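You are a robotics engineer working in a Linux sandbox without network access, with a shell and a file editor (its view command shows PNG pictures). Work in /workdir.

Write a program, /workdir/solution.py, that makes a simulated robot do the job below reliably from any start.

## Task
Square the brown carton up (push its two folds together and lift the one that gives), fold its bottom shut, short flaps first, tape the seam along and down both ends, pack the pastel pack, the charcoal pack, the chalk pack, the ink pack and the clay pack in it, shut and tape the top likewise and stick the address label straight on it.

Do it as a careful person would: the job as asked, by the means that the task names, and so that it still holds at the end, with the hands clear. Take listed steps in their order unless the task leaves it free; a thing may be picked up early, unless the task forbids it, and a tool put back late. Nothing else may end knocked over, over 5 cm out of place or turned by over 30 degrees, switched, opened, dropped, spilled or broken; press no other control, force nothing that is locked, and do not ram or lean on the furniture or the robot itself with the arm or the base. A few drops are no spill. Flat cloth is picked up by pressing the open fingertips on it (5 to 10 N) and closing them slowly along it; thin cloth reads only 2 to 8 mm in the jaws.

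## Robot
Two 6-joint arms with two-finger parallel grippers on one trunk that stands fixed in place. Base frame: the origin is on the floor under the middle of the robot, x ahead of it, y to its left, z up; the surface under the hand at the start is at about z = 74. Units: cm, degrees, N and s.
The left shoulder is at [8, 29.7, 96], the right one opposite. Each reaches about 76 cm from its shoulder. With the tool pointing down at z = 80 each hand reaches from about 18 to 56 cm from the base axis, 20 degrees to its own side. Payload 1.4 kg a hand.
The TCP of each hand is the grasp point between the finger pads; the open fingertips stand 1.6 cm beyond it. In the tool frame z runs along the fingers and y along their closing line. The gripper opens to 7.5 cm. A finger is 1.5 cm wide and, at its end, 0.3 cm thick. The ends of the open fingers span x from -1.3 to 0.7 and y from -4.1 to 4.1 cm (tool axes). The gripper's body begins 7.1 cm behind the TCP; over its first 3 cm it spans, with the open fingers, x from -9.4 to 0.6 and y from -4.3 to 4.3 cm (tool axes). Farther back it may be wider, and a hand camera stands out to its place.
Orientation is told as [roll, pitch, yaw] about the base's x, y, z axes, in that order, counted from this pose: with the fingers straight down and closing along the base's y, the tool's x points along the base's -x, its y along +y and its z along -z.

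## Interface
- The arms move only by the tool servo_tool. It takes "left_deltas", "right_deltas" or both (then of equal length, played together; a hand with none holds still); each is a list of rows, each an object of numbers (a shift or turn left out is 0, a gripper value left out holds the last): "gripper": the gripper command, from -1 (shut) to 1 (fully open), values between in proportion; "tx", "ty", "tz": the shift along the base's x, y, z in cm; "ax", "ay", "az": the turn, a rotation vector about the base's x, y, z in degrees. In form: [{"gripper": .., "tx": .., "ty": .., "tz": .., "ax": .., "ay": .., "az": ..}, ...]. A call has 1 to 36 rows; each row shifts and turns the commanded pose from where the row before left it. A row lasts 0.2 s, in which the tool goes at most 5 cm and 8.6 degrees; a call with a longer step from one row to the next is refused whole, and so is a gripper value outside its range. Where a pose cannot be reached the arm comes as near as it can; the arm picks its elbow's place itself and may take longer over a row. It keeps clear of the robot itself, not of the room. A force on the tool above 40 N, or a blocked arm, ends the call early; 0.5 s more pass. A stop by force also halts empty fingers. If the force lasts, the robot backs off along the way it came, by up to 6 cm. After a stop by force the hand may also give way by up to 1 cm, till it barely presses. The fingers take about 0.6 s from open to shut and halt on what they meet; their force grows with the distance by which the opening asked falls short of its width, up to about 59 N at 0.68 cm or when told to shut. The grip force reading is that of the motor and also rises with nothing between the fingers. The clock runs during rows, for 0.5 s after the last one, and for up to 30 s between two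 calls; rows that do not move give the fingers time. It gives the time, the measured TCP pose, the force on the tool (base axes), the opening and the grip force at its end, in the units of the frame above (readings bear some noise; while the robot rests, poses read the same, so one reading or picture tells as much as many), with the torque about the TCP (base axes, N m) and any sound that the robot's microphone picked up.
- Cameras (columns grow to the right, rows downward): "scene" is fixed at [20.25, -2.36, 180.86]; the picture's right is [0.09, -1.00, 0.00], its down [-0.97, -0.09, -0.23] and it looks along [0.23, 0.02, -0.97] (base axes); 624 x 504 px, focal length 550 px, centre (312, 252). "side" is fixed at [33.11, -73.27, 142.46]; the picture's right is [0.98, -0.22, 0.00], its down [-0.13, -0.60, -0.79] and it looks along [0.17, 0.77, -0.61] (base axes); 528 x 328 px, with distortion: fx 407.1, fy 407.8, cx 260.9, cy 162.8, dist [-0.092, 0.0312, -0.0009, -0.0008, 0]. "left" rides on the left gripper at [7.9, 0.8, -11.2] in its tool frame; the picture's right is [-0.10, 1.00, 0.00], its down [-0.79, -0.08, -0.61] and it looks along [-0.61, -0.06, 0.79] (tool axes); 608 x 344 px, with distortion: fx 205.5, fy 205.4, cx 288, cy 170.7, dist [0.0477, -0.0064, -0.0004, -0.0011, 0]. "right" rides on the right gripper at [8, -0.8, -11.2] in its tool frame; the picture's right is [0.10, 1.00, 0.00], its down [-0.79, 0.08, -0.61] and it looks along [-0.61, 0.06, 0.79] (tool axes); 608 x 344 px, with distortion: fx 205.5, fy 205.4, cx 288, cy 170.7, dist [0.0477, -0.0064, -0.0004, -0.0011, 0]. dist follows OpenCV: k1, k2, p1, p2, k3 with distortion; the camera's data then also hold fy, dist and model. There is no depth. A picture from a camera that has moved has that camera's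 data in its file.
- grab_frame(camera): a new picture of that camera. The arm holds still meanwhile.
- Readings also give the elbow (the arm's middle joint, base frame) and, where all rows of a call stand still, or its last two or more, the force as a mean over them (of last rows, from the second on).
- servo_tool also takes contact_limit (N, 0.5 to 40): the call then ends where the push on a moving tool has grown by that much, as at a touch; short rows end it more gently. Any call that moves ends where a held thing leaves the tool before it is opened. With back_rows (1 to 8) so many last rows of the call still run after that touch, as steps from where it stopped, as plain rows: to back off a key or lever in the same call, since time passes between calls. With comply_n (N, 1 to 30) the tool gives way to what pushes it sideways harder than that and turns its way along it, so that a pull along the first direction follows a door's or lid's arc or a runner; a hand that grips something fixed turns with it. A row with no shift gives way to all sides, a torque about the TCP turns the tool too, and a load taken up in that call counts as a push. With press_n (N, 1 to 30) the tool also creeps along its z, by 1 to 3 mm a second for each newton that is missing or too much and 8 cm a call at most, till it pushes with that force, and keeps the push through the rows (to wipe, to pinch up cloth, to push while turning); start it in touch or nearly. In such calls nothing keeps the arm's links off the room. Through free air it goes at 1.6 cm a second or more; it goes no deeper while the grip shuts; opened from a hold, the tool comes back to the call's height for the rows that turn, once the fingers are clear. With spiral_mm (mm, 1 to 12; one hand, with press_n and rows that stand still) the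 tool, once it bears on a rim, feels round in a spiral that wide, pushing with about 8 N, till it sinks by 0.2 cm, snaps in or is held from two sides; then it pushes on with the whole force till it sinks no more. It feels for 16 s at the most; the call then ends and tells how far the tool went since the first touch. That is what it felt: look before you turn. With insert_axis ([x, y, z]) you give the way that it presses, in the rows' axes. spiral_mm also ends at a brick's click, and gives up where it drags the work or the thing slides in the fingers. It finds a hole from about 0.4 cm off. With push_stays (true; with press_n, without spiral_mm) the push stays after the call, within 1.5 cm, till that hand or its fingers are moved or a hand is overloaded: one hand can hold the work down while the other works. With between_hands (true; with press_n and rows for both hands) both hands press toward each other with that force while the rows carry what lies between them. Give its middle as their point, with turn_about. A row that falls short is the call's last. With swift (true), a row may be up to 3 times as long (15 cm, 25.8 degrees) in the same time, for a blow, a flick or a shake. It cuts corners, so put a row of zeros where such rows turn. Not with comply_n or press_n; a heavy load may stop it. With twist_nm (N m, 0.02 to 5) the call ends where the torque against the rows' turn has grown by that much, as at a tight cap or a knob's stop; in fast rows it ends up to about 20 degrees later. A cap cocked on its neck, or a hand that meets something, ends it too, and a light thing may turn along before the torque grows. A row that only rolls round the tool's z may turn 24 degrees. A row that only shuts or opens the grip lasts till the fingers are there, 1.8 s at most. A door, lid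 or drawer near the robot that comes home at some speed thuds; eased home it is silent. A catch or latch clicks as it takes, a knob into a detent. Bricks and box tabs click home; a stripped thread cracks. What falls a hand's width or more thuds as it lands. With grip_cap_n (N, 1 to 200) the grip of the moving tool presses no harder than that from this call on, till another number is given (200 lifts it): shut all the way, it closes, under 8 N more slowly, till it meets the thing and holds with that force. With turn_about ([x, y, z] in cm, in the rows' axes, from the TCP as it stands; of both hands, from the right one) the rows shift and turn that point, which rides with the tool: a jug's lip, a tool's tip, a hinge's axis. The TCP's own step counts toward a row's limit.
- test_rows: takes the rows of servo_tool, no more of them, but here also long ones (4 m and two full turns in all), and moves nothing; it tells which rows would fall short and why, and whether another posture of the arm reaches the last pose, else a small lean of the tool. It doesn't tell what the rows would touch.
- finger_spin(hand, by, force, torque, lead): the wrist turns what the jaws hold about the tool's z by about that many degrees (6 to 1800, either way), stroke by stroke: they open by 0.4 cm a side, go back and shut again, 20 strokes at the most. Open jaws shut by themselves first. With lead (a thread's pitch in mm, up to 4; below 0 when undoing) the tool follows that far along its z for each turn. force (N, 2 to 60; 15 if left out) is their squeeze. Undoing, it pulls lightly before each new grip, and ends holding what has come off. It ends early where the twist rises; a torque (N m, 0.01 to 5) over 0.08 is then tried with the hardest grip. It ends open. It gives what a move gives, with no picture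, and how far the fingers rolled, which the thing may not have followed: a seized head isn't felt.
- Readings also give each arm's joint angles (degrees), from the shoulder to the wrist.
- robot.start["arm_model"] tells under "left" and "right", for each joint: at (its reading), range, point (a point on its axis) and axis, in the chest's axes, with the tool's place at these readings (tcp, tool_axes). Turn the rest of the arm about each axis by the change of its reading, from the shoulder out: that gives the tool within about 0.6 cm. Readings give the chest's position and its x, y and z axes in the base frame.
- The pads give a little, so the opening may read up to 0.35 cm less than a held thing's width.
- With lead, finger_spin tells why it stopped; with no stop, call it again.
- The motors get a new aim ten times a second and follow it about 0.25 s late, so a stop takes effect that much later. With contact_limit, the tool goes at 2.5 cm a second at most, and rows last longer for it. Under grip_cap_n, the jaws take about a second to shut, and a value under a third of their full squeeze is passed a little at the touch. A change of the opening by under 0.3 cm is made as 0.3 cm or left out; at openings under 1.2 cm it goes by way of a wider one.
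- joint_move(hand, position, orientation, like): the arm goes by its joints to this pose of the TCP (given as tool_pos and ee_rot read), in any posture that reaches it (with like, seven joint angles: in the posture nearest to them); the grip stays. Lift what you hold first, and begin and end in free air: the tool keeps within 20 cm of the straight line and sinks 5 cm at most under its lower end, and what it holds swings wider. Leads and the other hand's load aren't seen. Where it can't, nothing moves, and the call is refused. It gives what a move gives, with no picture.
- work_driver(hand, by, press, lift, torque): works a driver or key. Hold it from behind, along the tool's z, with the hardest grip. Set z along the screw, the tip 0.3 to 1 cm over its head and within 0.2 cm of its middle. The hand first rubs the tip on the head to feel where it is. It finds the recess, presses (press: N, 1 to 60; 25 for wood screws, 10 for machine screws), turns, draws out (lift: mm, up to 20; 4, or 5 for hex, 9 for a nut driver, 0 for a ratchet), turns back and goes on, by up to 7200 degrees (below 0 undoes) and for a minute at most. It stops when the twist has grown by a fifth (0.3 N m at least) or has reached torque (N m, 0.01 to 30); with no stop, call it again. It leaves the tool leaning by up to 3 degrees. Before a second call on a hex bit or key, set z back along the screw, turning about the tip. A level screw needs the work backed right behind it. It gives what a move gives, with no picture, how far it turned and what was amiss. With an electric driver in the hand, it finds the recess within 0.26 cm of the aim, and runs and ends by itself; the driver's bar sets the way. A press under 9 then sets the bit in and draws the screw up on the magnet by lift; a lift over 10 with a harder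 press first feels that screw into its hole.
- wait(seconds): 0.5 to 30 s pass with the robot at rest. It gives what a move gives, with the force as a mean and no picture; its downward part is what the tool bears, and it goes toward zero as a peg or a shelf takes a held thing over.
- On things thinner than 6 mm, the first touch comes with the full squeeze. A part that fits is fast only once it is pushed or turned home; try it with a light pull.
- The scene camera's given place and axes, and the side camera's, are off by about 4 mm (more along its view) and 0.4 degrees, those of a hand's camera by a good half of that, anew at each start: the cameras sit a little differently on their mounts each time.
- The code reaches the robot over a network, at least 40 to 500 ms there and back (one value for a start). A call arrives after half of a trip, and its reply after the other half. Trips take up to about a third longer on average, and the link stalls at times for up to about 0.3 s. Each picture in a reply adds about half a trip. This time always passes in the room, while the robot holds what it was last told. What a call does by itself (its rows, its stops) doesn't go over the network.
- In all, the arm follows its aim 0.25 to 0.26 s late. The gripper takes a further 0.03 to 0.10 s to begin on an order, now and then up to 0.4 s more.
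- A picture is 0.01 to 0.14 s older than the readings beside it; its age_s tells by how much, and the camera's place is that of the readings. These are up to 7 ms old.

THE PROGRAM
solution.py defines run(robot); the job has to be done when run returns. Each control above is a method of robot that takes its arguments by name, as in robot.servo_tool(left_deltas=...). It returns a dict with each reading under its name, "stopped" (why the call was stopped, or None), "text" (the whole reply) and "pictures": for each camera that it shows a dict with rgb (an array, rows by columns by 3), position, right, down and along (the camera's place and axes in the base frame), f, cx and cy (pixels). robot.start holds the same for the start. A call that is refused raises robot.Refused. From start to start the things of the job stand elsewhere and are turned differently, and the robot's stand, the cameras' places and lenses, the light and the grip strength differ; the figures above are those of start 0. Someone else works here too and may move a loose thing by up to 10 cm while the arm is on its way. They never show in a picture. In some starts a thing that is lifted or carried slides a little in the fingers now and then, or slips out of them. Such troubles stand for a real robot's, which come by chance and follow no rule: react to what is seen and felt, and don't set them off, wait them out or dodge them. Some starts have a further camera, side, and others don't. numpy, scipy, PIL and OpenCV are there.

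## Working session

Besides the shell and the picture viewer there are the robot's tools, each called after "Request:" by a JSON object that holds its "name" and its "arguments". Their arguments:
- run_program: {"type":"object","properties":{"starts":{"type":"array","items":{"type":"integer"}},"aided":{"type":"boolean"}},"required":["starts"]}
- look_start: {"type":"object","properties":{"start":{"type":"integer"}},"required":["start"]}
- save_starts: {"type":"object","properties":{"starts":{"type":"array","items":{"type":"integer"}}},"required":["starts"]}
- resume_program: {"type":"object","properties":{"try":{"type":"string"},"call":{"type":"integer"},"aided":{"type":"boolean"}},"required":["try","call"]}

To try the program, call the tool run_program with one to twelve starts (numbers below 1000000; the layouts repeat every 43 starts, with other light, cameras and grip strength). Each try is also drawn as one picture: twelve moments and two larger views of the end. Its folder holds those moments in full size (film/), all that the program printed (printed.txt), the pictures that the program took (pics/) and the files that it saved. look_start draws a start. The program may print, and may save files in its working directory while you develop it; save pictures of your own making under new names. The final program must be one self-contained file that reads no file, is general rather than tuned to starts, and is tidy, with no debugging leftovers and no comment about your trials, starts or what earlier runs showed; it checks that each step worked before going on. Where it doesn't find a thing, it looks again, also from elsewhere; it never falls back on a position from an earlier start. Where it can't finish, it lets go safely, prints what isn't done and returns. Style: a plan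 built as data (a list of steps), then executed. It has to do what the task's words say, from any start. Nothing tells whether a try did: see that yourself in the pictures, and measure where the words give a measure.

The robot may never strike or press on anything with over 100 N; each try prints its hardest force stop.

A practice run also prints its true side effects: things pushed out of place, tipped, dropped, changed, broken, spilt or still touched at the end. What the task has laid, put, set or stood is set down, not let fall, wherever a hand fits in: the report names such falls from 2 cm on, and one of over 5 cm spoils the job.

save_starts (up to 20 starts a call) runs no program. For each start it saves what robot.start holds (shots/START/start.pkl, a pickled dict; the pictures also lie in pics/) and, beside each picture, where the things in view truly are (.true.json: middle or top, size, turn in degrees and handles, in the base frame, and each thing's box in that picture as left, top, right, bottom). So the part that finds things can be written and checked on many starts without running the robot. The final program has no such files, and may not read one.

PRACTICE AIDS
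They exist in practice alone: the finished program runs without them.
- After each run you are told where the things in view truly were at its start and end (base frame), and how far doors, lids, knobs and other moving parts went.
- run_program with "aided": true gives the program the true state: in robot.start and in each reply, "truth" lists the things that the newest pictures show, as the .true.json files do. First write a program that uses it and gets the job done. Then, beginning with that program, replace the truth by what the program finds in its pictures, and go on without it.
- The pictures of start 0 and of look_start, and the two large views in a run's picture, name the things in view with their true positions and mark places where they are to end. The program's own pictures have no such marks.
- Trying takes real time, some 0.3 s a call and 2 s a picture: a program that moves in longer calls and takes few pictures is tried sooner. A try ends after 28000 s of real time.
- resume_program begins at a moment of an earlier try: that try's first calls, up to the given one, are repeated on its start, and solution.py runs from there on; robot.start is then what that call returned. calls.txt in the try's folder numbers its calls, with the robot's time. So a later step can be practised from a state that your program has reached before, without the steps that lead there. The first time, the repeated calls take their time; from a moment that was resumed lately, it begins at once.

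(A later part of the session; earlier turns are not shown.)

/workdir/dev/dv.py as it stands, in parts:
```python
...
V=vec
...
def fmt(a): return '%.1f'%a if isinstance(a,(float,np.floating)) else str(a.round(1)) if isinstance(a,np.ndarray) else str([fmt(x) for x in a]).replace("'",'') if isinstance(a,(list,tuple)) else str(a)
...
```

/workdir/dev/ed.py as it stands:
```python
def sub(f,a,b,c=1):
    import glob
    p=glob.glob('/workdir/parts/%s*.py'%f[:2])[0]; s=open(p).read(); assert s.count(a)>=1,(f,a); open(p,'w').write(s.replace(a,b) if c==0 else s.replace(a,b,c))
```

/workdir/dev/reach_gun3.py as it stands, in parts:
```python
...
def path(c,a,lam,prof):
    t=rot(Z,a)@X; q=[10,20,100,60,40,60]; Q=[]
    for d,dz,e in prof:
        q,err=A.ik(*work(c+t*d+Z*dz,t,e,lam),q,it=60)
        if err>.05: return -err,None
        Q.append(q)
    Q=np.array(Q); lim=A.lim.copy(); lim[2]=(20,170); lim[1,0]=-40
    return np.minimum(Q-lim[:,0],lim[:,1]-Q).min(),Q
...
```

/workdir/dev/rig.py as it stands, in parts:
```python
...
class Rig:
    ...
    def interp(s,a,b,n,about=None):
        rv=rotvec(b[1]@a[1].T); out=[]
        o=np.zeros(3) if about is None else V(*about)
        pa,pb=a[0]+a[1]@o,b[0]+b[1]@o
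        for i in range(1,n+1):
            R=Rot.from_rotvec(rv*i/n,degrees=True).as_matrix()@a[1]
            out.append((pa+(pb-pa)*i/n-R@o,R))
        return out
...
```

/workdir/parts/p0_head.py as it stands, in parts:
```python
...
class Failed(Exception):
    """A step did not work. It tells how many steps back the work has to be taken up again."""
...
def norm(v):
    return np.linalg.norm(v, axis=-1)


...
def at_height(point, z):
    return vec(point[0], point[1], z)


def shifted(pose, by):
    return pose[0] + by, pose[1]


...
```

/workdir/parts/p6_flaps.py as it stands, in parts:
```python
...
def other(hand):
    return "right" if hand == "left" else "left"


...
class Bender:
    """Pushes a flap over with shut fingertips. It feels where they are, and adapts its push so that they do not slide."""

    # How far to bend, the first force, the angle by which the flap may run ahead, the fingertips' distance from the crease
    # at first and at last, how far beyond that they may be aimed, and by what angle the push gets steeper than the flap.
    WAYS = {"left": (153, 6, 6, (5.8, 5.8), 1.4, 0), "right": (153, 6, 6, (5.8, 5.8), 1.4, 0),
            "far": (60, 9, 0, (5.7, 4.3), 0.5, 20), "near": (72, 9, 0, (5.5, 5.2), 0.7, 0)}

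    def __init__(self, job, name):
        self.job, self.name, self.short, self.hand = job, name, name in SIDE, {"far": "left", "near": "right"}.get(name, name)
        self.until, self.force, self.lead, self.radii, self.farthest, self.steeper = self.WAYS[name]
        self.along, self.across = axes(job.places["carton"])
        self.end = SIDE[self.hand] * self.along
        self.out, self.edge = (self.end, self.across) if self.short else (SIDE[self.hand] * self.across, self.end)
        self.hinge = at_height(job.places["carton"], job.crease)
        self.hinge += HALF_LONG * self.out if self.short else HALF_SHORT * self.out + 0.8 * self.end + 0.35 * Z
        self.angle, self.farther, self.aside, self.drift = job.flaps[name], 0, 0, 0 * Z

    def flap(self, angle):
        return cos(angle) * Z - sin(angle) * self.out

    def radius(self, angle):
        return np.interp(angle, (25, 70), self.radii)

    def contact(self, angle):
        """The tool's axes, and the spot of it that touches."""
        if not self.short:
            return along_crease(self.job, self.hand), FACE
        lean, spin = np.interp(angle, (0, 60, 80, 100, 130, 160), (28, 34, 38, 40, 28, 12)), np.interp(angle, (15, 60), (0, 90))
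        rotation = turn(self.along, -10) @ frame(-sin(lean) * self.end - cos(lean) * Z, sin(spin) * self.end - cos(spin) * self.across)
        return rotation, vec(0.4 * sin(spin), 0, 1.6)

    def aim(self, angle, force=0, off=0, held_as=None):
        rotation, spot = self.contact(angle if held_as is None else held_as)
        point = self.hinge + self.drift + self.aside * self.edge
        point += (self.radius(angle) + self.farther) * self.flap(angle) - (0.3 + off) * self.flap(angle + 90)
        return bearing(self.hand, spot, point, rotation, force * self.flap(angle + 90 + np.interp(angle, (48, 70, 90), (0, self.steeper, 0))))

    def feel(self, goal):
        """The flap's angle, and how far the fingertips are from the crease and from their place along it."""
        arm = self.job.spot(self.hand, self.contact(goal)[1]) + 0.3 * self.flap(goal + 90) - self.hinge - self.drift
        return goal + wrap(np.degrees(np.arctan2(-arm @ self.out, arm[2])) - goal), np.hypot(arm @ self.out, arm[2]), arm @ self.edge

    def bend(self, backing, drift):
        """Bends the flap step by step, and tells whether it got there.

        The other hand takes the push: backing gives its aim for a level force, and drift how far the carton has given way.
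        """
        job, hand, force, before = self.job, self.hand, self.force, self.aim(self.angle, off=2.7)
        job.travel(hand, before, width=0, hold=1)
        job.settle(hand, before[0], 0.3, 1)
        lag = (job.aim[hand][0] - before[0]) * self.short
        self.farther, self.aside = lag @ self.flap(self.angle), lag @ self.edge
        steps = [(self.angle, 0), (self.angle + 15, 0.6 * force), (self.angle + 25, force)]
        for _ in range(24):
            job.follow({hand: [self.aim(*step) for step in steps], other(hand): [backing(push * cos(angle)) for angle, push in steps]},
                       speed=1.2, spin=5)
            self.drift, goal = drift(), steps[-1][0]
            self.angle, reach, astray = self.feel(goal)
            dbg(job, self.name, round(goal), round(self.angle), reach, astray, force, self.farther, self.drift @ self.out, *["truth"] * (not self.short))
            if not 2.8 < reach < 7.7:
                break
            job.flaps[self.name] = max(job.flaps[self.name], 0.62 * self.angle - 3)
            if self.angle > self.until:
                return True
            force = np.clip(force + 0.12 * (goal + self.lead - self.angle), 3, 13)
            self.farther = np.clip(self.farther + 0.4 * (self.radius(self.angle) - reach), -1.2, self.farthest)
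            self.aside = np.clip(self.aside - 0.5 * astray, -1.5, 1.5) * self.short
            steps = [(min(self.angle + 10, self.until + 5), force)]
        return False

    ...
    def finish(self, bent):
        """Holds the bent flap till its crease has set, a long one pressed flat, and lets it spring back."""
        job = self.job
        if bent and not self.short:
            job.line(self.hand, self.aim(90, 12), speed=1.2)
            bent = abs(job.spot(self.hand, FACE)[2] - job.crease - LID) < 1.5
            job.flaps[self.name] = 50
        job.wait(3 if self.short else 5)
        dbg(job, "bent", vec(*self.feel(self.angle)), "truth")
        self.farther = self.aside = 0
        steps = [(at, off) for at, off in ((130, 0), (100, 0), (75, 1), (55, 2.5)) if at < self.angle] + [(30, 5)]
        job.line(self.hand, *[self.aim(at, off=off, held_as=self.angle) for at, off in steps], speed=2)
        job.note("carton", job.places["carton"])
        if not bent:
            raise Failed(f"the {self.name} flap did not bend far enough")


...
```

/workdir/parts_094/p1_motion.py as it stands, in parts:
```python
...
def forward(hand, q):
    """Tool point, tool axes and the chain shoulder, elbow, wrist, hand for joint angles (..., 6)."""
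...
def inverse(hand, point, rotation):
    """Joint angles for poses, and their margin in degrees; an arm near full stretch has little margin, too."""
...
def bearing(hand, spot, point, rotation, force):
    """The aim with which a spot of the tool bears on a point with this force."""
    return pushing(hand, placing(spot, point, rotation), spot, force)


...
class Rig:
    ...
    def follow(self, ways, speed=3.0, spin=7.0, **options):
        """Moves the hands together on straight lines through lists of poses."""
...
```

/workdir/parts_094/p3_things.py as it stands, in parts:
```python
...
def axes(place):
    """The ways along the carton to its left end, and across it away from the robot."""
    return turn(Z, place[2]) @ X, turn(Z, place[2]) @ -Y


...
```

```bash
cd /workdir/dev; cat > bendsim.py <<'E'
"""quasi-static toy model of one fingertip bending a long flap, driving the real Bender code"""
import sys; sys.path.insert(0,'/workdir/dev')
import dv; from dv import *
TF=V(55,150,140,15,15,12)
class Toy(Job):
    def __init__(s,name,P,place=(38.9,-0.6,106)):
        start={}
        for h in SIDE:
            start[h+'_tool_pos']=list(PARKED[h][0]); start[h+'_ee_rot']=[0,0,-80]; start[h+'_width']=0
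        Job.__init__(s,type('R',(),{'start':start})); s.P=P; s.name=name; s.hand={'far':'left','near':'right'}[name]
        s.places['carton']=V(*place); al,ac=axes(s.places['carton']); s.out=ac*SIDE[s.hand]
        s.h0=at_height(s.places['carton'],s.crease)+HALF_SHORT*s.out+0.35*Z+P['dx']*-s.out+P['dz']*Z
        s.th=s.rest=0; s.u=0; s.stick=None; s.F=np.zeros(3); s.q=None; s.back=0; s.hist=[]; s.over=False; s.r=0
    def pose(s,h): return forward(h,s.q)[:2] if h==s.hand else s.aim[h]
    def travel(s,h,goal,**k): s.aim[h]=goal; s.q=inverse(h,*goal)[0]
    def note(s,*a): pass
    def wait(s,t): pass
    def play(s,paths,widths=None,hold=0,**o):
        h=s.hand; P=s.P
        if h not in paths: return
        for pose in paths[h]+paths[h][-1:]*(hold+1):
            qc=inverse(h,*pose)[0]; s.aim[h]=pose
            p,R,_=forward(h,s.q+np.vstack([np.zeros(6),0.01*np.eye(6)])); sp=p+R@FACE; J=((sp[1:]-sp[0])/np.radians(0.01)); x0=sp[0]; dq=np.zeros(6); e=np.radians(qc-s.q)
            D=JOINT_STIFFNESS+3*15*(J**2).sum(1); Fs=s.F.copy()
            for it in range(130):
                x=x0+dq@J; Fs=Fs+0.1*(s.F-Fs); Fh=Fs@s.out
                arm=x+P['flex']*Fs-(s.h0-s.out*(s.u+P['flex']*Fh))
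                t=cos(s.th)*Z-sin(s.th)*s.out; n=cos(s.th)*s.out+sin(s.th)*Z; r=arm@t; pen=0.3-arm@n; s.r=r
                if r>7.9 and pen>0: s.over=True
                N=15*pen if pen>0 and not s.over else 0; T=np.zeros(3)
                w=V(r,arm@np.cross(n,t))
                if N>0:
                    if s.stick is None: s.stick=w
                    f=15*(s.stick-w); m=np.hypot(*f)
                    if m>P['mu']*N: f*=P['mu']*N/m; s.stick=w+f/15
                    T=f[0]*t+f[1]*np.cross(n,t)
                else: s.stick=None
                s.F=N*n+T
                tau=JOINT_STIFFNESS*(e-dq)+J@s.F; dq+=np.sign(tau)*np.maximum(abs(tau)-P['fr']*TF,0)/D
                k=P['M']/22; s.th+=(N*r-k*(s.th-s.rest))/(k+2*15*r*r*np.pi/180+1); s.rest=max(s.rest,s.th-22); s.th=min(s.th,90)
                f=Fh-s.back-s.u/0.55; s.u+=0.02*np.sign(f)*max(abs(f)-1.5*P['fr']-0.3*(1+max(Fs[2],0)),0)
            s.q=s.q+np.degrees(dq); s.hist.append((s.th,s.r,s.u,*s.F))
def trial(name,P,verbose=False,place=(38.9,-0.6,106)):
    g=Toy(name,P,place); b=Bender(g,name); share=0.6 if name=='far' else 0.75
    def backing(push): g.back=share*push; return g.aim[other(g.hand)]
    def d(job,*a):
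        if verbose: print(' '.join(fmt(x) for x in a if not isinstance(x,str)),'| true %.0f r %.1f F %s'%(g.th,g.r,fmt(V(g.F@g.out,g.F[2]))))
    dv.dbg=d
    bent=b.bend(backing,lambda:-g.out*g.u); g.back=0
    try: b.finish(bent)
    except Failed: bent=False
    H=np.array(g.hist); i=H[:,0].argmax(); touching=norm(H[:,3:])>3
    return bent,H[i,0],H[touching,1].min(),H[touching,1].max(),g.over,H[:,2].max(),len(H)
def draw(rng,name):
    return dict(dx=rng.normal(0.25 if name=='far' else -0.3,0.5),dz=rng.normal(0,0.4),flex=0.05,mu=rng.uniform(0.28,0.45),fr=rng.uniform(0.6,1.4),M=36*rng.uniform(0.8,1.25))
if __name__=='__main__':
    name=sys.argv[1]
    if len(sys.argv)>3:
        print(trial(name,dict(dx=float(sys.argv[2]),dz=float(sys.argv[3]),flex=0.05,mu=0.35,fr=1,M=36),True))
    else:
        rng=np.random.default_rng(1); ok=0; n=int(sys.argv[2]); R=[]
        for i in range(n):
            P=draw(rng,name); r=trial(name,P,place=(rng.uniform(38,42),rng.uniform(-2,2),rng.uniform(100,112))); good=r[1]>84 and r[0]; ok+=good; R.append(r)
            if not good: print({k:round(v,2) for k,v in P.items()},fmt(list(r)))
        R=np.array(R,float); print(ok,'of',n,'rmin',np.percentile(R[:,2],(5,50)).round(1),'rmax',np.percentile(R[:,3],(50,95)).round(1),'drift',np.percentile(R[:,5],(50,95)).round(1),'rows',np.percentile(R[:,6],(50,95)))
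E
export OMP_NUM_THREADS=1; time python3 bendsim.py far 0.6 0.3; python3 bendsim.py far 0.1 0.3;  python3 bendsim.py near -0.5 0
```

```text
25 42 5.9 0.0 9 0.0 0.7 | true 28 r 5.1 F [6.1 3.7]
52 41 3.5 0.2 6.9 -0.3 0.0 | true 17 r 2.9 F [5.4 3.9]
51 47 3.5 0.3 8.3 0.4 -0.3 | true 19 r 2.8 F [6.9 4.4]
57 52 2.9 0.6 8.7 0.5 -0.6 | true 16 r 2.1 F [7.  4.8]
62 69 2.0 1.2 9.3 0.5 -0.9 | true 10 r 0.9 F [7.2 3.6]
[68.7  1.9  1.2] | true 10 r 0.9 F [7.2 3.6]
(False, np.float64(27.757372846695915), np.float64(0.5701636557810723), np.float64(5.112108315136553), False, np.float64(1.7006229626324354), 34)
25 41 5.7 0.1 9 0.0 0.6 | true 31 r 5.1 F [6.1 3.5]
51 40 4.0 0.0 7.1 -0.2 0.3 | true 26 r 3.7 F [5.4 5.3]
50 45 4.2 0.1 8.4 0.3 0.2 | true 28 r 3.7 F [6.4 5.7]
55 47 4.1 0.1 9.0 0.5 0.2 | true 29 r 3.7 F [6.3 6.8]
57 49 3.8 0.2 10.0 0.5 0.2 | true 29 r 3.4 F [6.6 7.3]
59 50 3.4 0.4 11.0 0.5 0.1 | true 27 r 3.0 F [7.2 7.2]
60 54 2.7 0.8 11.9 0.5 -0.3 | true 22 r 2.1 F [7.7 6.4]
[53.6  2.7  0.8] | true 22 r 2.1 F [7.7 6.4]
(False, np.float64(30.73179349494189), np.float64(0.9932358253918828), np.float64(5.125711047777472), False, np.float64(1.8919987729838121), 38)
25 34 5.6 -0.0 9 0.0 1.1 | true 28 r 5.6 F [6.5 1.6]
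44 36 5.2 -0.1 7.9 -0.1 0.6 | true 30 r 5.4 F [5.2 4.5]
46 46 5.2 -0.1 8.9 0.0 0.6 | true 39 r 5.4 F [4.7 4.8]
56 56 5.1 -0.1 8.9 0.1 0.6 | true 49 r 5.4 F [3.6 5.7]
66 66 5.0 -0.0 8.9 0.2 0.6 | true 59 r 5.4 F [2.4 6.3]
76 76 4.9 -0.1 8.9 0.3 0.6 | true 69 r 5.4 F [1.3 6.6]
[96.1  5.   0.1] | true 87 r 5.4 F [-0.4  6.7]
(True, np.float64(87.44429526636034), np.float64(5.384594588406435), np.float64(5.582546346441122), False, np.float64(-0.6104081420594153), 40)
real	0m0.936s
user	0m0.753s
sys	0m0.081s
```

```bash
cd /workdir/dev; python3 - <<'E'
s=open('bendsim.py').read()
s=s.replace("""        for pose in paths[h]+paths[h][-1:]*(hold+1):
""","""        o=other(h); ob=paths.get(o,[s.aim[o]]); s.aim[o]=ob[-1]
        for i,pose in enumerate(paths[h]+paths[h][-1:]*(hold+1)):
            s.back=(ob[min(i,len(ob)-1)][0]-PARKED[o][0])@s.out/0.3
""")
s=s.replace("def backing(push): g.back=share*push; return g.aim[other(g.hand)]","def backing(push): return shifted(PARKED[other(g.hand)],0.3*share*push*g.out)")
s=s.replace("bent=b.bend(backing,lambda:-g.out*g.u); g.back=0","bent=b.bend(backing,lambda:-g.out*g.u); g.aim[other(g.hand)]=backing(0)")
s=s.replace("s.F=np.zeros(3); s.q=None;","s.F=np.zeros(3); s.q=None; s.aim=dict(PARKED);")
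s=s.replace("print(trial(name,dict(dx=float(sys.argv[2]),dz=float(sys.argv[3]),flex=0.05,mu=0.35,fr=1,M=36),True))","print(fmt(list(trial(name,dict(dx=float(sys.argv[2]),dz=float(sys.argv[3]),flex=0.05,mu=0.35,fr=1,M=36),True))))")
open('bendsim.py','w').write(s)
E
export OMP_NUM_THREADS=1; time python3 bendsim.py far 0.6 0.3; python3 bendsim.py far 0.1 0.3;  python3 bendsim.py near -0.5 0; time python3 bendsim.py far 40 | tail -1;  python3 bendsim.py near 40 | tail -8
```

```text
25 38 5.6 -0.0 9 0.0 0.0 | true 22 r 4.8 F [6.6 3.3]
48 40 3.6 0.2 7.4 -0.1 -0.3 | true 14 r 3.0 F [6.5 4.1]
50 44 3.7 0.3 8.4 0.5 -0.6 | true 16 r 3.0 F [7.4 4.5]
54 48 3.2 0.5 9.1 0.5 -0.8 | true 13 r 2.4 F [7.9 4.8]
58 63 2.2 1.2 9.8 0.5 -1.2 | true 6 r 1.2 F [8.1 3.4]
[63.   2.2  1.2] | true 6 r 1.2 F [8.1 3.4]
[False, 21.5, 0.8, 4.8, False, 2.1, 34]
25 38 5.5 -0.0 9 0.0 0.0 | true 27 r 5.0 F [6.4 3.4]
48 45 4.8 -0.1 7.4 -0.1 0.0 | true 34 r 4.5 F [4.8 6.3]
55 45 3.9 0.1 7.8 0.0 0.0 | true 30 r 3.6 F [5.3 6. ]
55 49 4.0 0.1 9.0 0.5 0.0 | true 32 r 3.6 F [6.1 6.5]
59 51 3.6 0.2 9.7 0.5 0.0 | true 31 r 3.2 F [6.2 7.2]
61 52 3.3 0.4 10.7 0.5 0.0 | true 30 r 2.9 F [6.7 7.3]
62 55 2.9 0.6 11.7 0.5 0.0 | true 28 r 2.4 F [7.2 7.1]
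65 60 2.1 1.1 12.6 0.5 -0.3 | true 22 r 1.6 F [7.5 6. ]
[60.1  2.2  1.1] | true 22 r 1.6 F [7.5 6. ]
[False, 33.9, 0.7, 5.0, False, 1.8, 42]
25 27 5.5 -0.1 9 0.0 0.0 | true 22 r 5.6 F [6.  2.1]
37 38 5.4 -0.0 8.7 -0.0 0.0 | true 32 r 5.5 F [5.2 3.9]
48 48 5.2 -0.0 8.6 0.0 0.0 | true 42 r 5.5 F [4.2 5.1]
58 58 5.1 -0.0 8.6 0.0 0.0 | true 52 r 5.5 F [3.1 5.9]
68 68 5.0 -0.0 8.6 0.1 0.0 | true 62 r 5.5 F [2.  6.4]
77 77 5.0 -0.0 8.6 0.2 0.0 | true 70 r 5.5 F [1.1 6.6]
[96.1  5.   0.1] | true 88 r 5.5 F [-0.6  6.6]
[True, 87.7, 5.5, 5.6, False, 0.0, 40]
6 of 40 rmin [-0.5  1.3] rmax [5.3 5.9] drift [1.5 2.6] rows [37.   44.15]
{'dx': 0.25, 'dz': 0.07, 'flex': 0.05, 'mu': 0.41, 'fr': 1.08, 'M': 42.75} [True, 75.2, 4.4, 5.6, False, 0.0, 42]
{'dx': -0.87, 'dz': -0.3, 'flex': 0.05, 'mu': 0.44, 'fr': 1.24, 'M': 39.68} [True, 83.8, 5.8, 6.0, False, 0.0, 41]
{'dx': 0.61, 'dz': -0.24, 'flex': 0.05, 'mu': 0.38, 'fr': 0.63, 'M': 35.76} [False, 30.0, 0.9, 5.9, False, 1.6, 33]
{'dx': -0.18, 'dz': -0.3, 'flex': 0.05, 'mu': 0.32, 'fr': 0.93, 'M': 36.3} [True, 83.8, 4.9, 5.9, False, 0.0, 38]
{'dx': -0.73, 'dz': 0.25, 'flex': 0.05, 'mu': 0.3, 'fr': 1.37, 'M': 41.0} [True, 83.8, 5.3, 5.4, False, 0.0, 37]
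{'dx': 0.15, 'dz': -0.37, 'flex': 0.05, 'mu': 0.29, 'fr': 1.34, 'M': 38.88} [False, 28.0, 1.8, 6.0, False, 1.2, 32]
{'dx': 0.13, 'dz': -0.02, 'flex': 0.05, 'mu': 0.38, 'fr': 0.63, 'M': 41.88} [True, 82.9, 4.7, 5.6, False, 0.0, 40]
26 of 40 rmin [1.8 5.2] rmax [5.6 6.3] drift [0.  1.2] rows [39.   41.05]
real	0m0.690s
user	0m0.610s
sys	0m0.069s

real	0m12.591s
user	0m12.547s
sys	0m0.045s
```

```bash
cd /workdir/dev; grep -n "FLAP\b\|^LID\|BOTTOM_UP\|UPRIGHT" ../parts/p3_things.py | head; cat > bendtune.py <<'E'
import bendsim; from bendsim import *
import multiprocessing as mp
Q={}
class B2(Bender):
    def __init__(s,job,name):
        Bender.__init__(s,job,name); s.tilt=0
    def radius(s,a): return np.interp(a,(25,70),(Q['r0'],Q['r1']))
    def aim(s,angle,force=0,off=0,held_as=None):
        rotation,spot=s.contact(angle)
        point=s.hinge+s.drift-Q['flex']*force*cos(angle)*s.out+(s.radius(angle)+s.farther)*s.flap(angle)-(0.3+off)*s.flap(angle+90)
        return bearing(s.hand,spot,point,rotation,force*s.flap(angle+90+s.tilt+np.interp(angle,(Q['s0'],70,90),(Q['t0'],Q['t1'],0))))
    def bend(s,backing,drift):
        job,hand,force,before=s.job,s.hand,Q['f0'],s.aim(s.angle,off=2.7)
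        job.travel(hand,before); s.hinge=s.hinge-Q['c']*s.out*(s.name=='far')
        steps=[(s.angle,0),(s.angle+15,0.6*force),(s.angle+Q['a0'],force)]
        for _ in range(20):
            job.follow({hand:[s.aim(*st) for st in steps],other(hand):[backing(p*cos(a)) for a,p in steps]},speed=1.2,spin=5)
            s.drift,goal=drift(),steps[-1][0]
            arm=job.spot(hand,FACE)+0.3*s.flap(goal+90)-s.hinge-s.drift+Q['flex']*force*cos(goal)*s.out
            s.angle,reach=np.degrees(np.arctan2(-arm@s.out,arm[2])),np.hypot(arm@s.out,arm[2])
            dv.dbg(job,round(goal),round(s.angle),reach,force,s.farther,s.tilt,s.drift@s.out)
            if not 2.8<reach<7.7: break
            if s.angle>Q['until']: return True
            force=np.clip(force+Q['kf']*(goal+Q['lead']-s.angle),3,13)
            s.farther=np.clip(s.farther+Q['ki']*(s.radius(s.angle)-reach),-Q['lo'],Q['hi'])
            s.tilt=-Q['kp']*(s.radius(s.angle)-reach)
            steps=[(min(s.angle+Q['step'],Q['until']+5),force)]
        return False
bendsim.Bender=B2
BASE=dict(r0=5.7,r1=5.2,flex=0.1,c=0.3,s0=48,t0=0,t1=0,f0=9,a0=25,until=72,kf=0.12,lead=0,ki=0.4,lo=1.2,hi=1.2,kp=0,step=10)
def one(a):
    name,q,i=a; Q.update(q); rng=np.random.default_rng(i); P=draw(rng,name); P['dx']+=rng.normal(0,0.3)
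    return (*trial(name,P,place=(rng.uniform(38,42),rng.uniform(-2,2),rng.uniform(100,112))),P['dx'],P['dz'])
def score(name,n=40,**kw):
    q=dict(BASE,**kw); R=np.array(pool.map(one,[(name,q,i) for i in range(n)]),float); ok=(R[:,0]>0)&(R[:,1]>72)&(R[:,4]==0)
    print(name,kw,'%d/%d'%(ok.sum(),n),'over',int(R[:,4].sum()),'rmin',np.percentile(R[:,2],(10,50)).round(1),'rmax',np.percentile(R[:,3],(50,90,100)).round(1),'th',np.percentile(R[ok,1],(10,50)).round(),'drift',np.percentile(R[:,5],(90,)).round(1),'fails dx',R[~ok,7].round(1)[:8],flush=True)
if __name__=='__main__':
    pool=mp.Pool(2)
    for line in sys.argv[2:]: score(sys.argv[1],**eval('dict(%s)'%line))
E
export OMP_NUM_THREADS=1; time python3 bendtune.py far "" "kp=8" "t0=-8,s0=30" "t0=-8,s0=30,kp=8" "step=7,lead=2" "step=7,lead=2,kp=8,t0=-8,s0=30" "c=0.7" "c=0.7,kp=8" "r0=6,r1=5.6,kp=8"
```

```text
8:HALF_LONG, HALF_SHORT, FLAP = 11.2, 7.7, 7.5
10:BOTTOM_UP, UPRIGHT, LID = 91.3, 84.3, 0.55  # the heights of the upper short flaps' creases, and of the shut lid over them
84:        parts += [np.vstack([rim, floor[-1]]), np.vstack([rim, rim + FLAP * (cos(angle) * Z + sin(angle) * inward)])]
85:    return parts + [np.vstack(floor)] * (crease == UPRIGHT)
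far {} 37/40 over 0 rmin [4.3 5.1] rmax [5.6 6.4 7.1] th [81. 90.] drift [0.3] fails dx [1.2 1.3 1.7]
far {'kp': 8} 38/40 over 0 rmin [4.2 5.1] rmax [5.7 6.4 6.9] th [82. 90.] drift [0.4] fails dx [1.7 1.4]
far {'t0': -8, 's0': 30} 37/40 over 0 rmin [4.1 5. ] rmax [5.7 6.6 7.4] th [80. 90.] drift [0.5] fails dx [1.2 1.3 1.7]
far {'t0': -8, 's0': 30, 'kp': 8} 39/40 over 0 rmin [4.2 5.1] rmax [5.7 6.6 7.4] th [79. 90.] drift [0.5] fails dx [1.7]
far {'step': 7, 'lead': 2} 37/40 over 0 rmin [4.4 5.1] rmax [5.6 6.4 7.1] th [82. 90.] drift [0.3] fails dx [1.2 1.3 1.7]
far {'step': 7, 'lead': 2, 'kp': 8, 't0': -8, 's0': 30} 39/40 over 0 rmin [4.3 5.1] rmax [5.7 6.8 7.4] th [80. 90.] drift [0.5] fails dx [1.7]
far {'c': 0.7} 39/40 over 0 rmin [4.5 5.2] rmax [5.9 6.8 7.6] th [81. 90.] drift [0.5] fails dx [1.7]
far {'c': 0.7, 'kp': 8} 38/40 over 0 rmin [4.7 5.3] rmax [6.  7.  7.6] th [86. 90.] drift [0.6] fails dx [1.3 1.7]
far {'r0': 6, 'r1': 5.6, 'kp': 8} 37/40 over 0 rmin [4.7 5.4] rmax [6.1 6.9 7.5] th [87. 90.] drift [0.3] fails dx [ 1.3 -0.8  1.7]
real	1m2.725s
user	2m3.476s
sys	0m0.097s
```

```bash
cd /workdir; for r in 093 094 095 096 097; do for d in runs/${r}_*; do echo "-- $d"; grep -E "\] (far|near|long|flat|bent)" $d/log.txt | sed -E 's/ +/ /g; s/\| c.*shear/|/' | cut -c1-110 | head -14; done; done 2>/dev/null | head -90
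```

```text
-- runs/093_start39
[183 t303] bent [-2. -2.4] | 87 bb27 fb5 lb99 rb93
-- runs/094_start39
-- runs/095_start39
[159 t278] far 25 33 5.1 -0.0 9 5.5 -0.4 | 92 fb24 lb98 rb93
[161 t279] far 43 37 5.0 0.0 8.3 5.7 -0.7 | 92 bb3 fb28 lb98 rb93
[163 t280] far 47 43 5.1 0.0 9.2 5.9 -0.8 | 92 bb3 fb36 lb98 rb93
[165 t281] far 53 62 5.3 0.1 9.9 6.0 -0.8 | 92 bb3 fb60 lb98 rb93
[167 t283] far 72 92 9.3 0.8 9.1 6.1 0.1 | 92 fb72 lb98 rb99
[169 t284] far flat -1.0 | 92 fb73 lb98 rb100
-- runs/096_start39
[159 t278] far 25 34 4.6 0.2 9 0.0 -0.5 | 92 fb24 lb98 rb93
[161 t279] far 44 39 4.6 0.3 8.1 0.2 -0.8 | 92 bb3 fb28 lb98 rb93
[163 t280] far 49 42 4.6 0.2 9.0 0.4 -0.9 | 92 bb3 fb30 ft-3 lb98 rb93
[165 t281] far 52 44 4.5 0.2 10.1 0.5 -1.0 | 92 bb3 fb33 ft-4 lb98 rb93
[167 t282] far 54 54 4.7 0.2 11.2 0.5 -1.0 | 92 bb3 fb50 ft-4 lb98 rb93
[169 t284] far 64 77 5.3 0.5 11.5 0.5 -0.8 | 91 fb91 lb98 rb94
[172 t287] far flat -5.8 | 92 fb87 lb98 rb138
[178 t297] near 25 39 7.0 -0.0 9 0.0 0.2 | 92 bb7 fb90 lb98 rb147
[180 t298] near 49 58 5.0 0.8 7.5 -0.8 -0.2 | 92 bb6 fb90 lb98 rb146
[182 t299] near 68 64 4.7 0.8 6.7 -0.9 -0.4 | 92 bb6 fb90 lb98 rb145
[184 t301] near 74 71 4.5 1.0 7.5 -1.0 -0.4 | 92 bb5 fb90 lb98 rb142
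[186 t302] near 77 75 4.4 1.1 8.1 -1.1 -0.4 | 92 bb5 fb90 lb98 rb142
[189 t309] bent [-6.4, 0.9] | 92 bb5 fb90 lb98 rb142
-- runs/097_start39
[162 t279] far 25 35 4.8 0.1 9 0.0 -0.4 | 92 fb24 lb98 rb93
[166 t282] far 45 39 4.7 0.2 8.1 0.2 -0.7 | 92 bb3 fb29 lb98 rb93
[170 t284] far 49 41 4.6 0.1 9.0 0.3 -0.8 | 92 bb3 fb30 ft-3 lb98 rb93
[174 t287] far 51 52 4.7 0.1 10.2 0.5 -0.8 | 92 bb3 fb44 ft-3 lb98 rb93
[178 t290] far 62 67 4.8 0.1 10.3 0.5 -0.8 | 92 bb3 fb65 ft-3 lb98 rb93
```

```bash
cd /workdir/dev; python3 - <<'E'
s=open('bendsim.py').read()
s=s.replace("k=P['M']/22;","k=P['M']/22*(1-P.get('soft',0)*np.clip((s.th-30)/25,0,1));")
s=s.replace("M=36*rng.uniform(0.8,1.25))","M=37*rng.uniform(0.8,1.25),soft=rng.uniform(-0.1,0.25))")
open('bendsim.py','w').write(s)
s=open('bendtune.py').read()
s=s.replace("force=np.clip(force+Q['kf']*(goal+Q['lead']-s.angle),3,13)","force=np.clip(force*(last/reach)**Q['law']+Q['kf']*(goal+Q['lead']-s.angle),3,13); last=reach")
s=s.replace("        for _ in range(20):","        last=Q['r0']\n        for _ in range(20):")
s=s.replace("kp=0,step=10)","kp=8,step=10,law=0)").replace("c=0.3","c=0.4").replace("r0=5.7,r1=5.2","r0=5.7,r1=5.0")
open('bendtune.py','w').write(s)
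E
export OMP_NUM_THREADS=1; time python3 bendtune.py far "" "law=1" "law=1,kf=0.08" "law=1,kf=0.08,step=8,hi=0.7"  "law=1,kf=0.08,kp=14,ki=0.2" "law=1,kf=0.08,t1=6" "law=1,kf=0.08,f0=8,a0=22" "law=1,kf=0.08,r0=6,r1=4.8,f0=8.5" ; python3 bendtune.py near "" "law=1,kf=0.08" "law=1,kf=0.08,flex=0.05"
```

```text
far {} 38/40 over 0 rmin [4.4 5.1] rmax [5.7 6.8 7.3] th [82. 90.] drift [0.4] fails dx [0.7 1.7]
far {'law': 1} 33/40 over 5 rmin [4.3 5.1] rmax [6.  7.4 7.9] th [84. 90.] drift [0.3] fails dx [ 0.7 -0.9 -0.   1.7 -0.9 -0.7 -0.7]
far {'law': 1, 'kf': 0.08} 33/40 over 5 rmin [4.6 5.1] rmax [6.4 7.6 7.9] th [87. 90.] drift [0.4] fails dx [ 0.7 -0.9 -0.   1.7 -0.9 -0.7 -0.7]
far {'law': 1, 'kf': 0.08, 'step': 8, 'hi': 0.7} 34/40 over 4 rmin [4.3 5.1] rmax [6.4 7.6 7.8] th [85. 90.] drift [0.4] fails dx [ 0.7 -0.9  1.7 -0.9 -0.7 -0.7]
far {'law': 1, 'kf': 0.08, 'kp': 14, 'ki': 0.2} 30/40 over 5 rmin [4.1 5. ] rmax [6.4 7.7 7.9] th [87. 90.] drift [0.3] fails dx [ 0.7 -0.9 -0.   1.7  0.6 -0.9 -0.1  1.1]
far {'law': 1, 'kf': 0.08, 't1': 6} 32/40 over 5 rmin [4.3 5.1] rmax [6.4 7.6 7.9] th [83. 90.] drift [0.4] fails dx [ 0.7 -0.9 -0.   1.7  0.6 -0.9 -0.7 -0.7]
far {'law': 1, 'kf': 0.08, 'f0': 8, 'a0': 22} 37/40 over 1 rmin [4.4 5.1] rmax [5.8 7.4 7.7] th [83. 90.] drift [0.5] fails dx [ 0.7  1.7 -0.9]
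far {'law': 1, 'kf': 0.08, 'r0': 6, 'r1': 4.8, 'f0': 8.5} 33/40 over 5 rmin [4.1 5.2] rmax [6.3 7.2 7.9] th [85. 90.] drift [0.3] fails dx [ 0.7 -0.9  1.7 -0.9 -0.2 -0.7 -0.7]
near {} 36/40 over 1 rmin [3.5 4.6] rmax [5.9 6.9 7.6] th [82. 89.] drift [0.] fails dx [ 0.1 -0.9  1.2  0.1]
near {'law': 1, 'kf': 0.08} 35/40 over 3 rmin [3.4 4.9] rmax [5.9 7.3 7.8] th [81. 89.] drift [0.] fails dx [ 0.1 -0.9 -1.5  0.1 -1.4]
near {'law': 1, 'kf': 0.08, 'flex': 0.05} 37/40 over 0 rmin [3.7 4.7] rmax [5.8 6.7 7.2] th [81. 88.] drift [0.] fails dx [0.1 1.2 0.1]
real	0m55.444s
user	1m49.060s
sys	0m0.066s
```

```bash
cd /workdir/dev; export OMP_NUM_THREADS=1; sed -i 's/def score(name,n=40/def score(name,n=80/' bendtune.py; time python3 bendtune.py far "" "f0=8,a0=22" "f0=8.5,a0=22,step=7,lead=1" "kp=4,ki=0.5,hi=1.5" "kp=0,ki=0.6,hi=2,lo=1.5" "r1=5.4" "r0=6,r1=5.4,step=8" "r1=5.4,step=7,t0=-5,s0=30,kp=4" ; python3 bendtune.py near "flex=0.05" "flex=0.08,r1=5.4" "flex=0.08,r1=5.4,step=7,t0=-5,s0=30,kp=4"
```

```text
far {} 77/80 over 0 rmin [4.4 5.1] rmax [5.6 6.6 7.3] th [81. 90.] drift [0.5] fails dx [0.7 1.7 1.1]
far {'f0': 8, 'a0': 22} 78/80 over 0 rmin [4.6 5.2] rmax [5.6 6.3 6.7] th [82. 90.] drift [0.6] fails dx [1.7 1.1]
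far {'f0': 8.5, 'a0': 22, 'step': 7, 'lead': 1} 78/80 over 0 rmin [4.6 5.2] rmax [5.6 6.3 7. ] th [82. 90.] drift [0.6] fails dx [1.7 1.1]
far {'kp': 4, 'ki': 0.5, 'hi': 1.5} 78/80 over 0 rmin [4.5 5.1] rmax [5.7 6.6 7.3] th [81. 90.] drift [0.5] fails dx [0.7 1.7]
far {'kp': 0, 'ki': 0.6, 'hi': 2, 'lo': 1.5} 78/80 over 0 rmin [4.6 5.2] rmax [5.7 6.5 7.3] th [81. 90.] drift [0.5] fails dx [0.7 1.7]
far {'r1': 5.4} 78/80 over 0 rmin [4.7 5.2] rmax [5.9 6.8 7.3] th [82. 90.] drift [0.5] fails dx [1.7 1.1]
far {'r0': 6, 'r1': 5.4, 'step': 8} 77/80 over 0 rmin [4.9 5.5] rmax [6.1 7.  7.6] th [86. 90.] drift [0.4] fails dx [0.7 1.7 1.1]
far {'r1': 5.4, 'step': 7, 't0': -5, 's0': 30, 'kp': 4} 77/80 over 0 rmin [4.7 5.2] rmax [5.9 6.9 7.5] th [82. 90.] drift [0.6] fails dx [ 1.7 -0.7  1.1]
near {'flex': 0.05} 77/80 over 0 rmin [3.9 4.7] rmax [5.8 6.4 7.2] th [80. 88.] drift [0.] fails dx [0.1 1.2 0.6]
near {'flex': 0.08, 'r1': 5.4} 80/80 over 0 rmin [4.5 5.4] rmax [5.9 6.5 7.6] th [83. 90.] drift [0.] fails dx []
near {'flex': 0.08, 'r1': 5.4, 'step': 7, 't0': -5, 's0': 30, 'kp': 4} 76/80 over 3 rmin [4.2 5.3] rmax [5.9 6.9 7.7] th [82. 89.] drift [0.] fails dx [-0.9  1.2 -0.9 -1. ]
real	2m3.060s
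user	4m2.992s
sys	0m0.135s
```

```bash
cd /workdir/dev; cp -r ../parts ../parts_101; python3 - <<'E'
from ed import sub
sub('p6','''    # How far to bend, the first force, the angle by which the flap may run ahead, the fingertips' distance from the crease
    # at first and at last, how far beyond that they may be aimed, and by what angle the push gets steeper than the flap.
    WAYS = {"left": (153, 6, 6, (5.8, 5.8), 1.4, 0), "right": (153, 6, 6, (5.8, 5.8), 1.4, 0),
            "far": (60, 9, 0, (5.7, 4.3), 0.5, 20), "near": (72, 9, 0, (5.5, 5.2), 0.7, 0)}
''','''    # How far to bend, the first force, the angle by which the flap may run ahead, the fingertips' last distance from the
    # crease, and how far the wall gives way unfelt for each newton.
    WAYS = {"left": (153, 6, 6, 5.8, 0), "right": (153, 6, 6, 5.8, 0), "far": (70, 8.3, 0, 5.1, 0.14), "near": (72, 8.3, 0, 5.3, 0.06)}
''')
sub('p6','self.until, self.force, self.lead, self.radii, self.farthest, self.steeper = self.WAYS[name]','self.until, self.force, self.lead, self.last_radius, self.give = self.WAYS[name]')
sub('p6','return np.interp(angle, (25, 70), self.radii)','return np.interp(angle, (25, 70), (5.8, self.last_radius))')
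sub('p6','''        point = self.hinge + self.drift + self.aside * self.edge
        point += (self.radius(angle) + self.farther) * self.flap(angle) - (0.3 + off) * self.flap(angle + 90)
        return bearing(self.hand, spot, point, rotation, force * self.flap(angle + 90 + np.interp(angle, (48, 70, 90), (0, self.steeper, 0))))

    def feel(self, goal):
        """The flap's angle, and how far the fingertips are from the crease and from their place along it."""
        arm = self.job.spot(self.hand, self.contact(goal)[1]) + 0.3 * self.flap(goal + 90) - self.hinge - self.drift
''','''        point = self.crease(angle, force) + self.aside * self.edge
        point += (self.radius(angle) + self.farther) * self.flap(angle) - (0.3 + off) * self.flap(angle + 90)
        return bearing(self.hand, spot, point, rotation, force * self.flap(angle + 90))

    def feel(self, goal, force):
        """The flap's angle, and how far the fingertips are from the crease and from their place along it."""
        arm = self.job.spot(self.hand, self.contact(goal)[1]) + 0.3 * self.flap(goal + 90) - self.crease(goal, force)
''')
sub('p6','''    def radius(self, angle):''','''    def crease(self, angle, force):
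        return self.hinge + self.drift - self.give * force * cos(angle) * self.out

    def radius(self, angle):''')
sub('p6','(self.angle + 25, force)]','(self.angle + 23, force)]')
sub('p6','self.feel(goal)','self.feel(goal, force)')
sub('p6','self.farther = np.clip(self.farther + 0.4 * (self.radius(self.angle) - reach), -1.2, self.farthest)','self.farther = np.clip(self.farther + 0.45 * (self.radius(self.angle) - reach), -1.2, 1.4)')
sub('p6','''        job = self.job
        if bent and not self.short:''','''        job = self.job
        if not bent:
            here = job.pose(self.hand)
            job.line(self.hand, here, shifted(here, self.out + 3 * Z), shifted(here, self.out + 7 * Z), speed=2)
            raise Failed(f"the fingers slid off the {self.name} flap")
        if not self.short:''')
sub('p6','vec(*self.feel(self.angle))','vec(*self.feel(self.angle, 0))')
sub('p6','raise Failed(f"the {self.name} flap did not bend far enough")','raise Failed(f"the {self.name} flap would not lie flat")')
E
sed -i 's/dx=rng.normal(0.25 if name==.far. else -0.3,0.5)/dx=rng.normal(0.25 if name=="far" else -0.3,0.58)/; s/good=r\[1\]>84 and r\[0\]/good=r[1]>72 and r[0] and not r[4]/' bendsim.py
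export OMP_NUM_THREADS=1; (python3 bendsim.py far 100 | cut -c1-200 | tail -6 ) & python3 bendsim.py near 100 | cut -c1-200| tail -6; wait; sed -n 60,150p ../parts/p6_flaps.py
```

```text
{'dx': 0.22, 'dz': -0.37, 'flex': 0.05, 'mu': 0.29, 'fr': 1.34, 'M': 39.96, 'soft': -0.06} [True, 72.0, 4.6, 6.3, False, 0.0, 41]
{'dx': -1.81, 'dz': -0.71, 'flex': 0.05, 'mu': 0.34, 'fr': 0.63, 'M': 31.82, 'soft': 0.18} [False, 33.6, 6.6, 7.4, True, 0.0, 17]
98 of 100 rmin [4.2 5.2] rmax [6.  6.7] drift [0. 0.] rows [40.   43.05]
{'dx': 0.68, 'dz': -0.43, 'flex': 0.05, 'mu': 0.36, 'fr': 0.93, 'M': 41.04, 'soft': 0.02} [True, 70.0, 4.5, 5.7, False, 0.1, 41]
{'dx': 0.76, 'dz': -0.1, 'flex': 0.05, 'mu': 0.33, 'fr': 1.09, 'M': 43.53, 'soft': -0.02} [True, 60.7, 3.8, 5.3, False, 0.1, 48]
{'dx': 0.99, 'dz': -0.01, 'flex': 0.05, 'mu': 0.3, 'fr': 1.08, 'M': 43.24, 'soft': -0.03} [True, 50.1, 0.9, 5.1, False, 1.2, 47]
{'dx': -1.26, 'dz': -0.71, 'flex': 0.05, 'mu': 0.34, 'fr': 0.63, 'M': 31.82, 'soft': 0.18} [False, 43.1, 6.3, 7.1, True, 0.3, 19]
{'dx': 0.92, 'dz': -0.61, 'flex': 0.05, 'mu': 0.3, 'fr': 0.98, 'M': 41.05, 'soft': 0.02} [True, 43.1, 0.6, 5.7, False, 1.8, 46]
92 of 100 rmin [4.1 5.1] rmax [5.6 6.6] drift [0.2 0.7] rows [40.   46.05]
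class Bender:
    """Pushes a flap over with shut fingertips. It feels where they are, and adapts its push so that they do not slide."""

    # How far to bend, the first force, the angle by which the flap may run ahead, the fingertips' last distance from the
    # crease, and how far the wall gives way unfelt for each newton.
    WAYS = {"left": (153, 6, 6, 5.8, 0), "right": (153, 6, 6, 5.8, 0), "far": (70, 8.3, 0, 5.1, 0.14), "near": (72, 8.3, 0, 5.3, 0.06)}

    def __init__(self, job, name):
        self.job, self.name, self.short, self.hand = job, name, name in SIDE, {"far": "left", "near": "right"}.get(name, name)
        self.until, self.force, self.lead, self.last_radius, self.give = self.WAYS[name]
        self.along, self.across = axes(job.places["carton"])
        self.end = SIDE[self.hand] * self.along
        self.out, self.edge = (self.end, self.across) if self.short else (SIDE[self.hand] * self.across, self.end)
        self.hinge = at_height(job.places["carton"], job.crease)
        self.hinge += HALF_LONG * self.out if self.short else HALF_SHORT * self.out + 0.8 * self.end + 0.35 * Z
        self.angle, self.farther, self.aside, self.drift = job.flaps[name], 0, 0, 0 * Z

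    def flap(self, angle):
        return cos(angle) * Z - sin(angle) * self.out

    def crease(self, angle, force):
        return self.hinge + self.drift - self.give * force * cos(angle) * self.out

    def radius(self, angle):
        return np.interp(angle, (25, 70), (5.8, self.last_radius))

    def contact(self, angle):
        """The tool's axes, and the spot of it that touches."""
        if not self.short:
            return along_crease(self.job, self.hand), FACE
        lean, spin = np.interp(angle, (0, 60, 80, 100, 130, 160), (28, 34, 38, 40, 28, 12)), np.interp(angle, (15, 60), (0, 90))
        rotation = turn(self.along, -10) @ frame(-sin(lean) * self.end - cos(lean) * Z, sin(spin) * self.end - cos(spin) * self.across)
        return rotation, vec(0.4 * sin(spin), 0, 1.6)

    def aim(self, angle, force=0, off=0, held_as=None):
        rotation, spot = self.contact(angle if held_as is None else held_as)
        point = self.crease(angle, force) + self.aside * self.edge
        point += (self.radius(angle) + self.farther) * self.flap(angle) - (0.3 + off) * self.flap(angle + 90)
        return bearing(self.hand, spot, point, rotation, force * self.flap(angle + 90))

    def feel(self, goal, force):
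        """The flap's angle, and how far the fingertips are from the crease and from their place along it."""
        arm = self.job.spot(self.hand, self.contact(goal)[1]) + 0.3 * self.flap(goal + 90) - self.crease(goal, force)
        return goal + wrap(np.degrees(np.arctan2(-arm @ self.out, arm[2])) - goal), np.hypot(arm @ self.out, arm[2]), arm @ self.edge

    def bend(self, backing, drift):
        """Bends the flap step by step, and tells whether it got there.

        The other hand takes the push: backing gives its aim for a level force, and drift how far the carton has given way.
        """
        job, hand, force, before = self.job, self.hand, self.force, self.aim(self.angle, off=2.7)
        job.travel(hand, before, width=0, hold=1)
        job.settle(hand, before[0], 0.3, 1)
        lag = (job.aim[hand][0] - before[0]) * self.short
        self.farther, self.aside = lag @ self.flap(self.angle), lag @ self.edge
        steps = [(self.angle, 0), (self.angle + 15, 0.6 * force), (self.angle + 23, force)]
        for _ in range(24):
            job.follow({hand: [self.aim(*step) for step in steps], other(hand): [backing(push * cos(angle)) for angle, push in steps]},
                       speed=1.2, spin=5)
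            self.drift, goal = drift(), steps[-1][0]
            self.angle, reach, astray = self.feel(goal, force)
            dbg(job, self.name, round(goal), round(self.angle), reach, astray, force, self.farther, self.drift @ self.out, *["truth"] * (not self.short))
            if not 2.8 < reach < 7.7:
                break
            job.flaps[self.name] = max(job.flaps[self.name], 0.62 * self.angle - 3)
            if self.angle > self.until:
                return True
            force = np.clip(force + 0.12 * (goal + self.lead - self.angle), 3, 13)
            self.farther = np.clip(self.farther + 0.45 * (self.radius(self.angle) - reach), -1.2, 1.4)
            self.aside = np.clip(self.aside - 0.5 * astray, -1.5, 1.5) * self.short
            steps = [(min(self.angle + 10, self.until + 5), force)]
        return False

    def bend_against_pinch(self):
        job, anchor = self.job, other(self.hand)
        rest, origin = job.aim[anchor], job.pose(anchor)[0]
        bent = self.bend(lambda push: pushing(anchor, rest, 0 * Z, 0.6 * push * self.out), lambda: (job.pose(anchor)[0] - origin) * (1, 1, 0))
        job.line(anchor, rest)
        return bent

    def finish(self, bent):
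        """Holds the bent flap till its crease has set, a long one pressed flat, and lets it spring back."""
        job = self.job
        if not bent:
            here = job.pose(self.hand)
            job.line(self.hand, here, shifted(here, self.out + 3 * Z), shifted(here, self.out + 7 * Z), speed=2)
            raise Failed(f"the fingers slid off the {self.name} flap")
        if not self.short:
            job.line(self.hand, self.aim(90, 12), speed=1.2)
            bent = abs(job.spot(self.hand, FACE)[2] - job.crease - LID) < 1.5
            job.flaps[self.name] = 50
```

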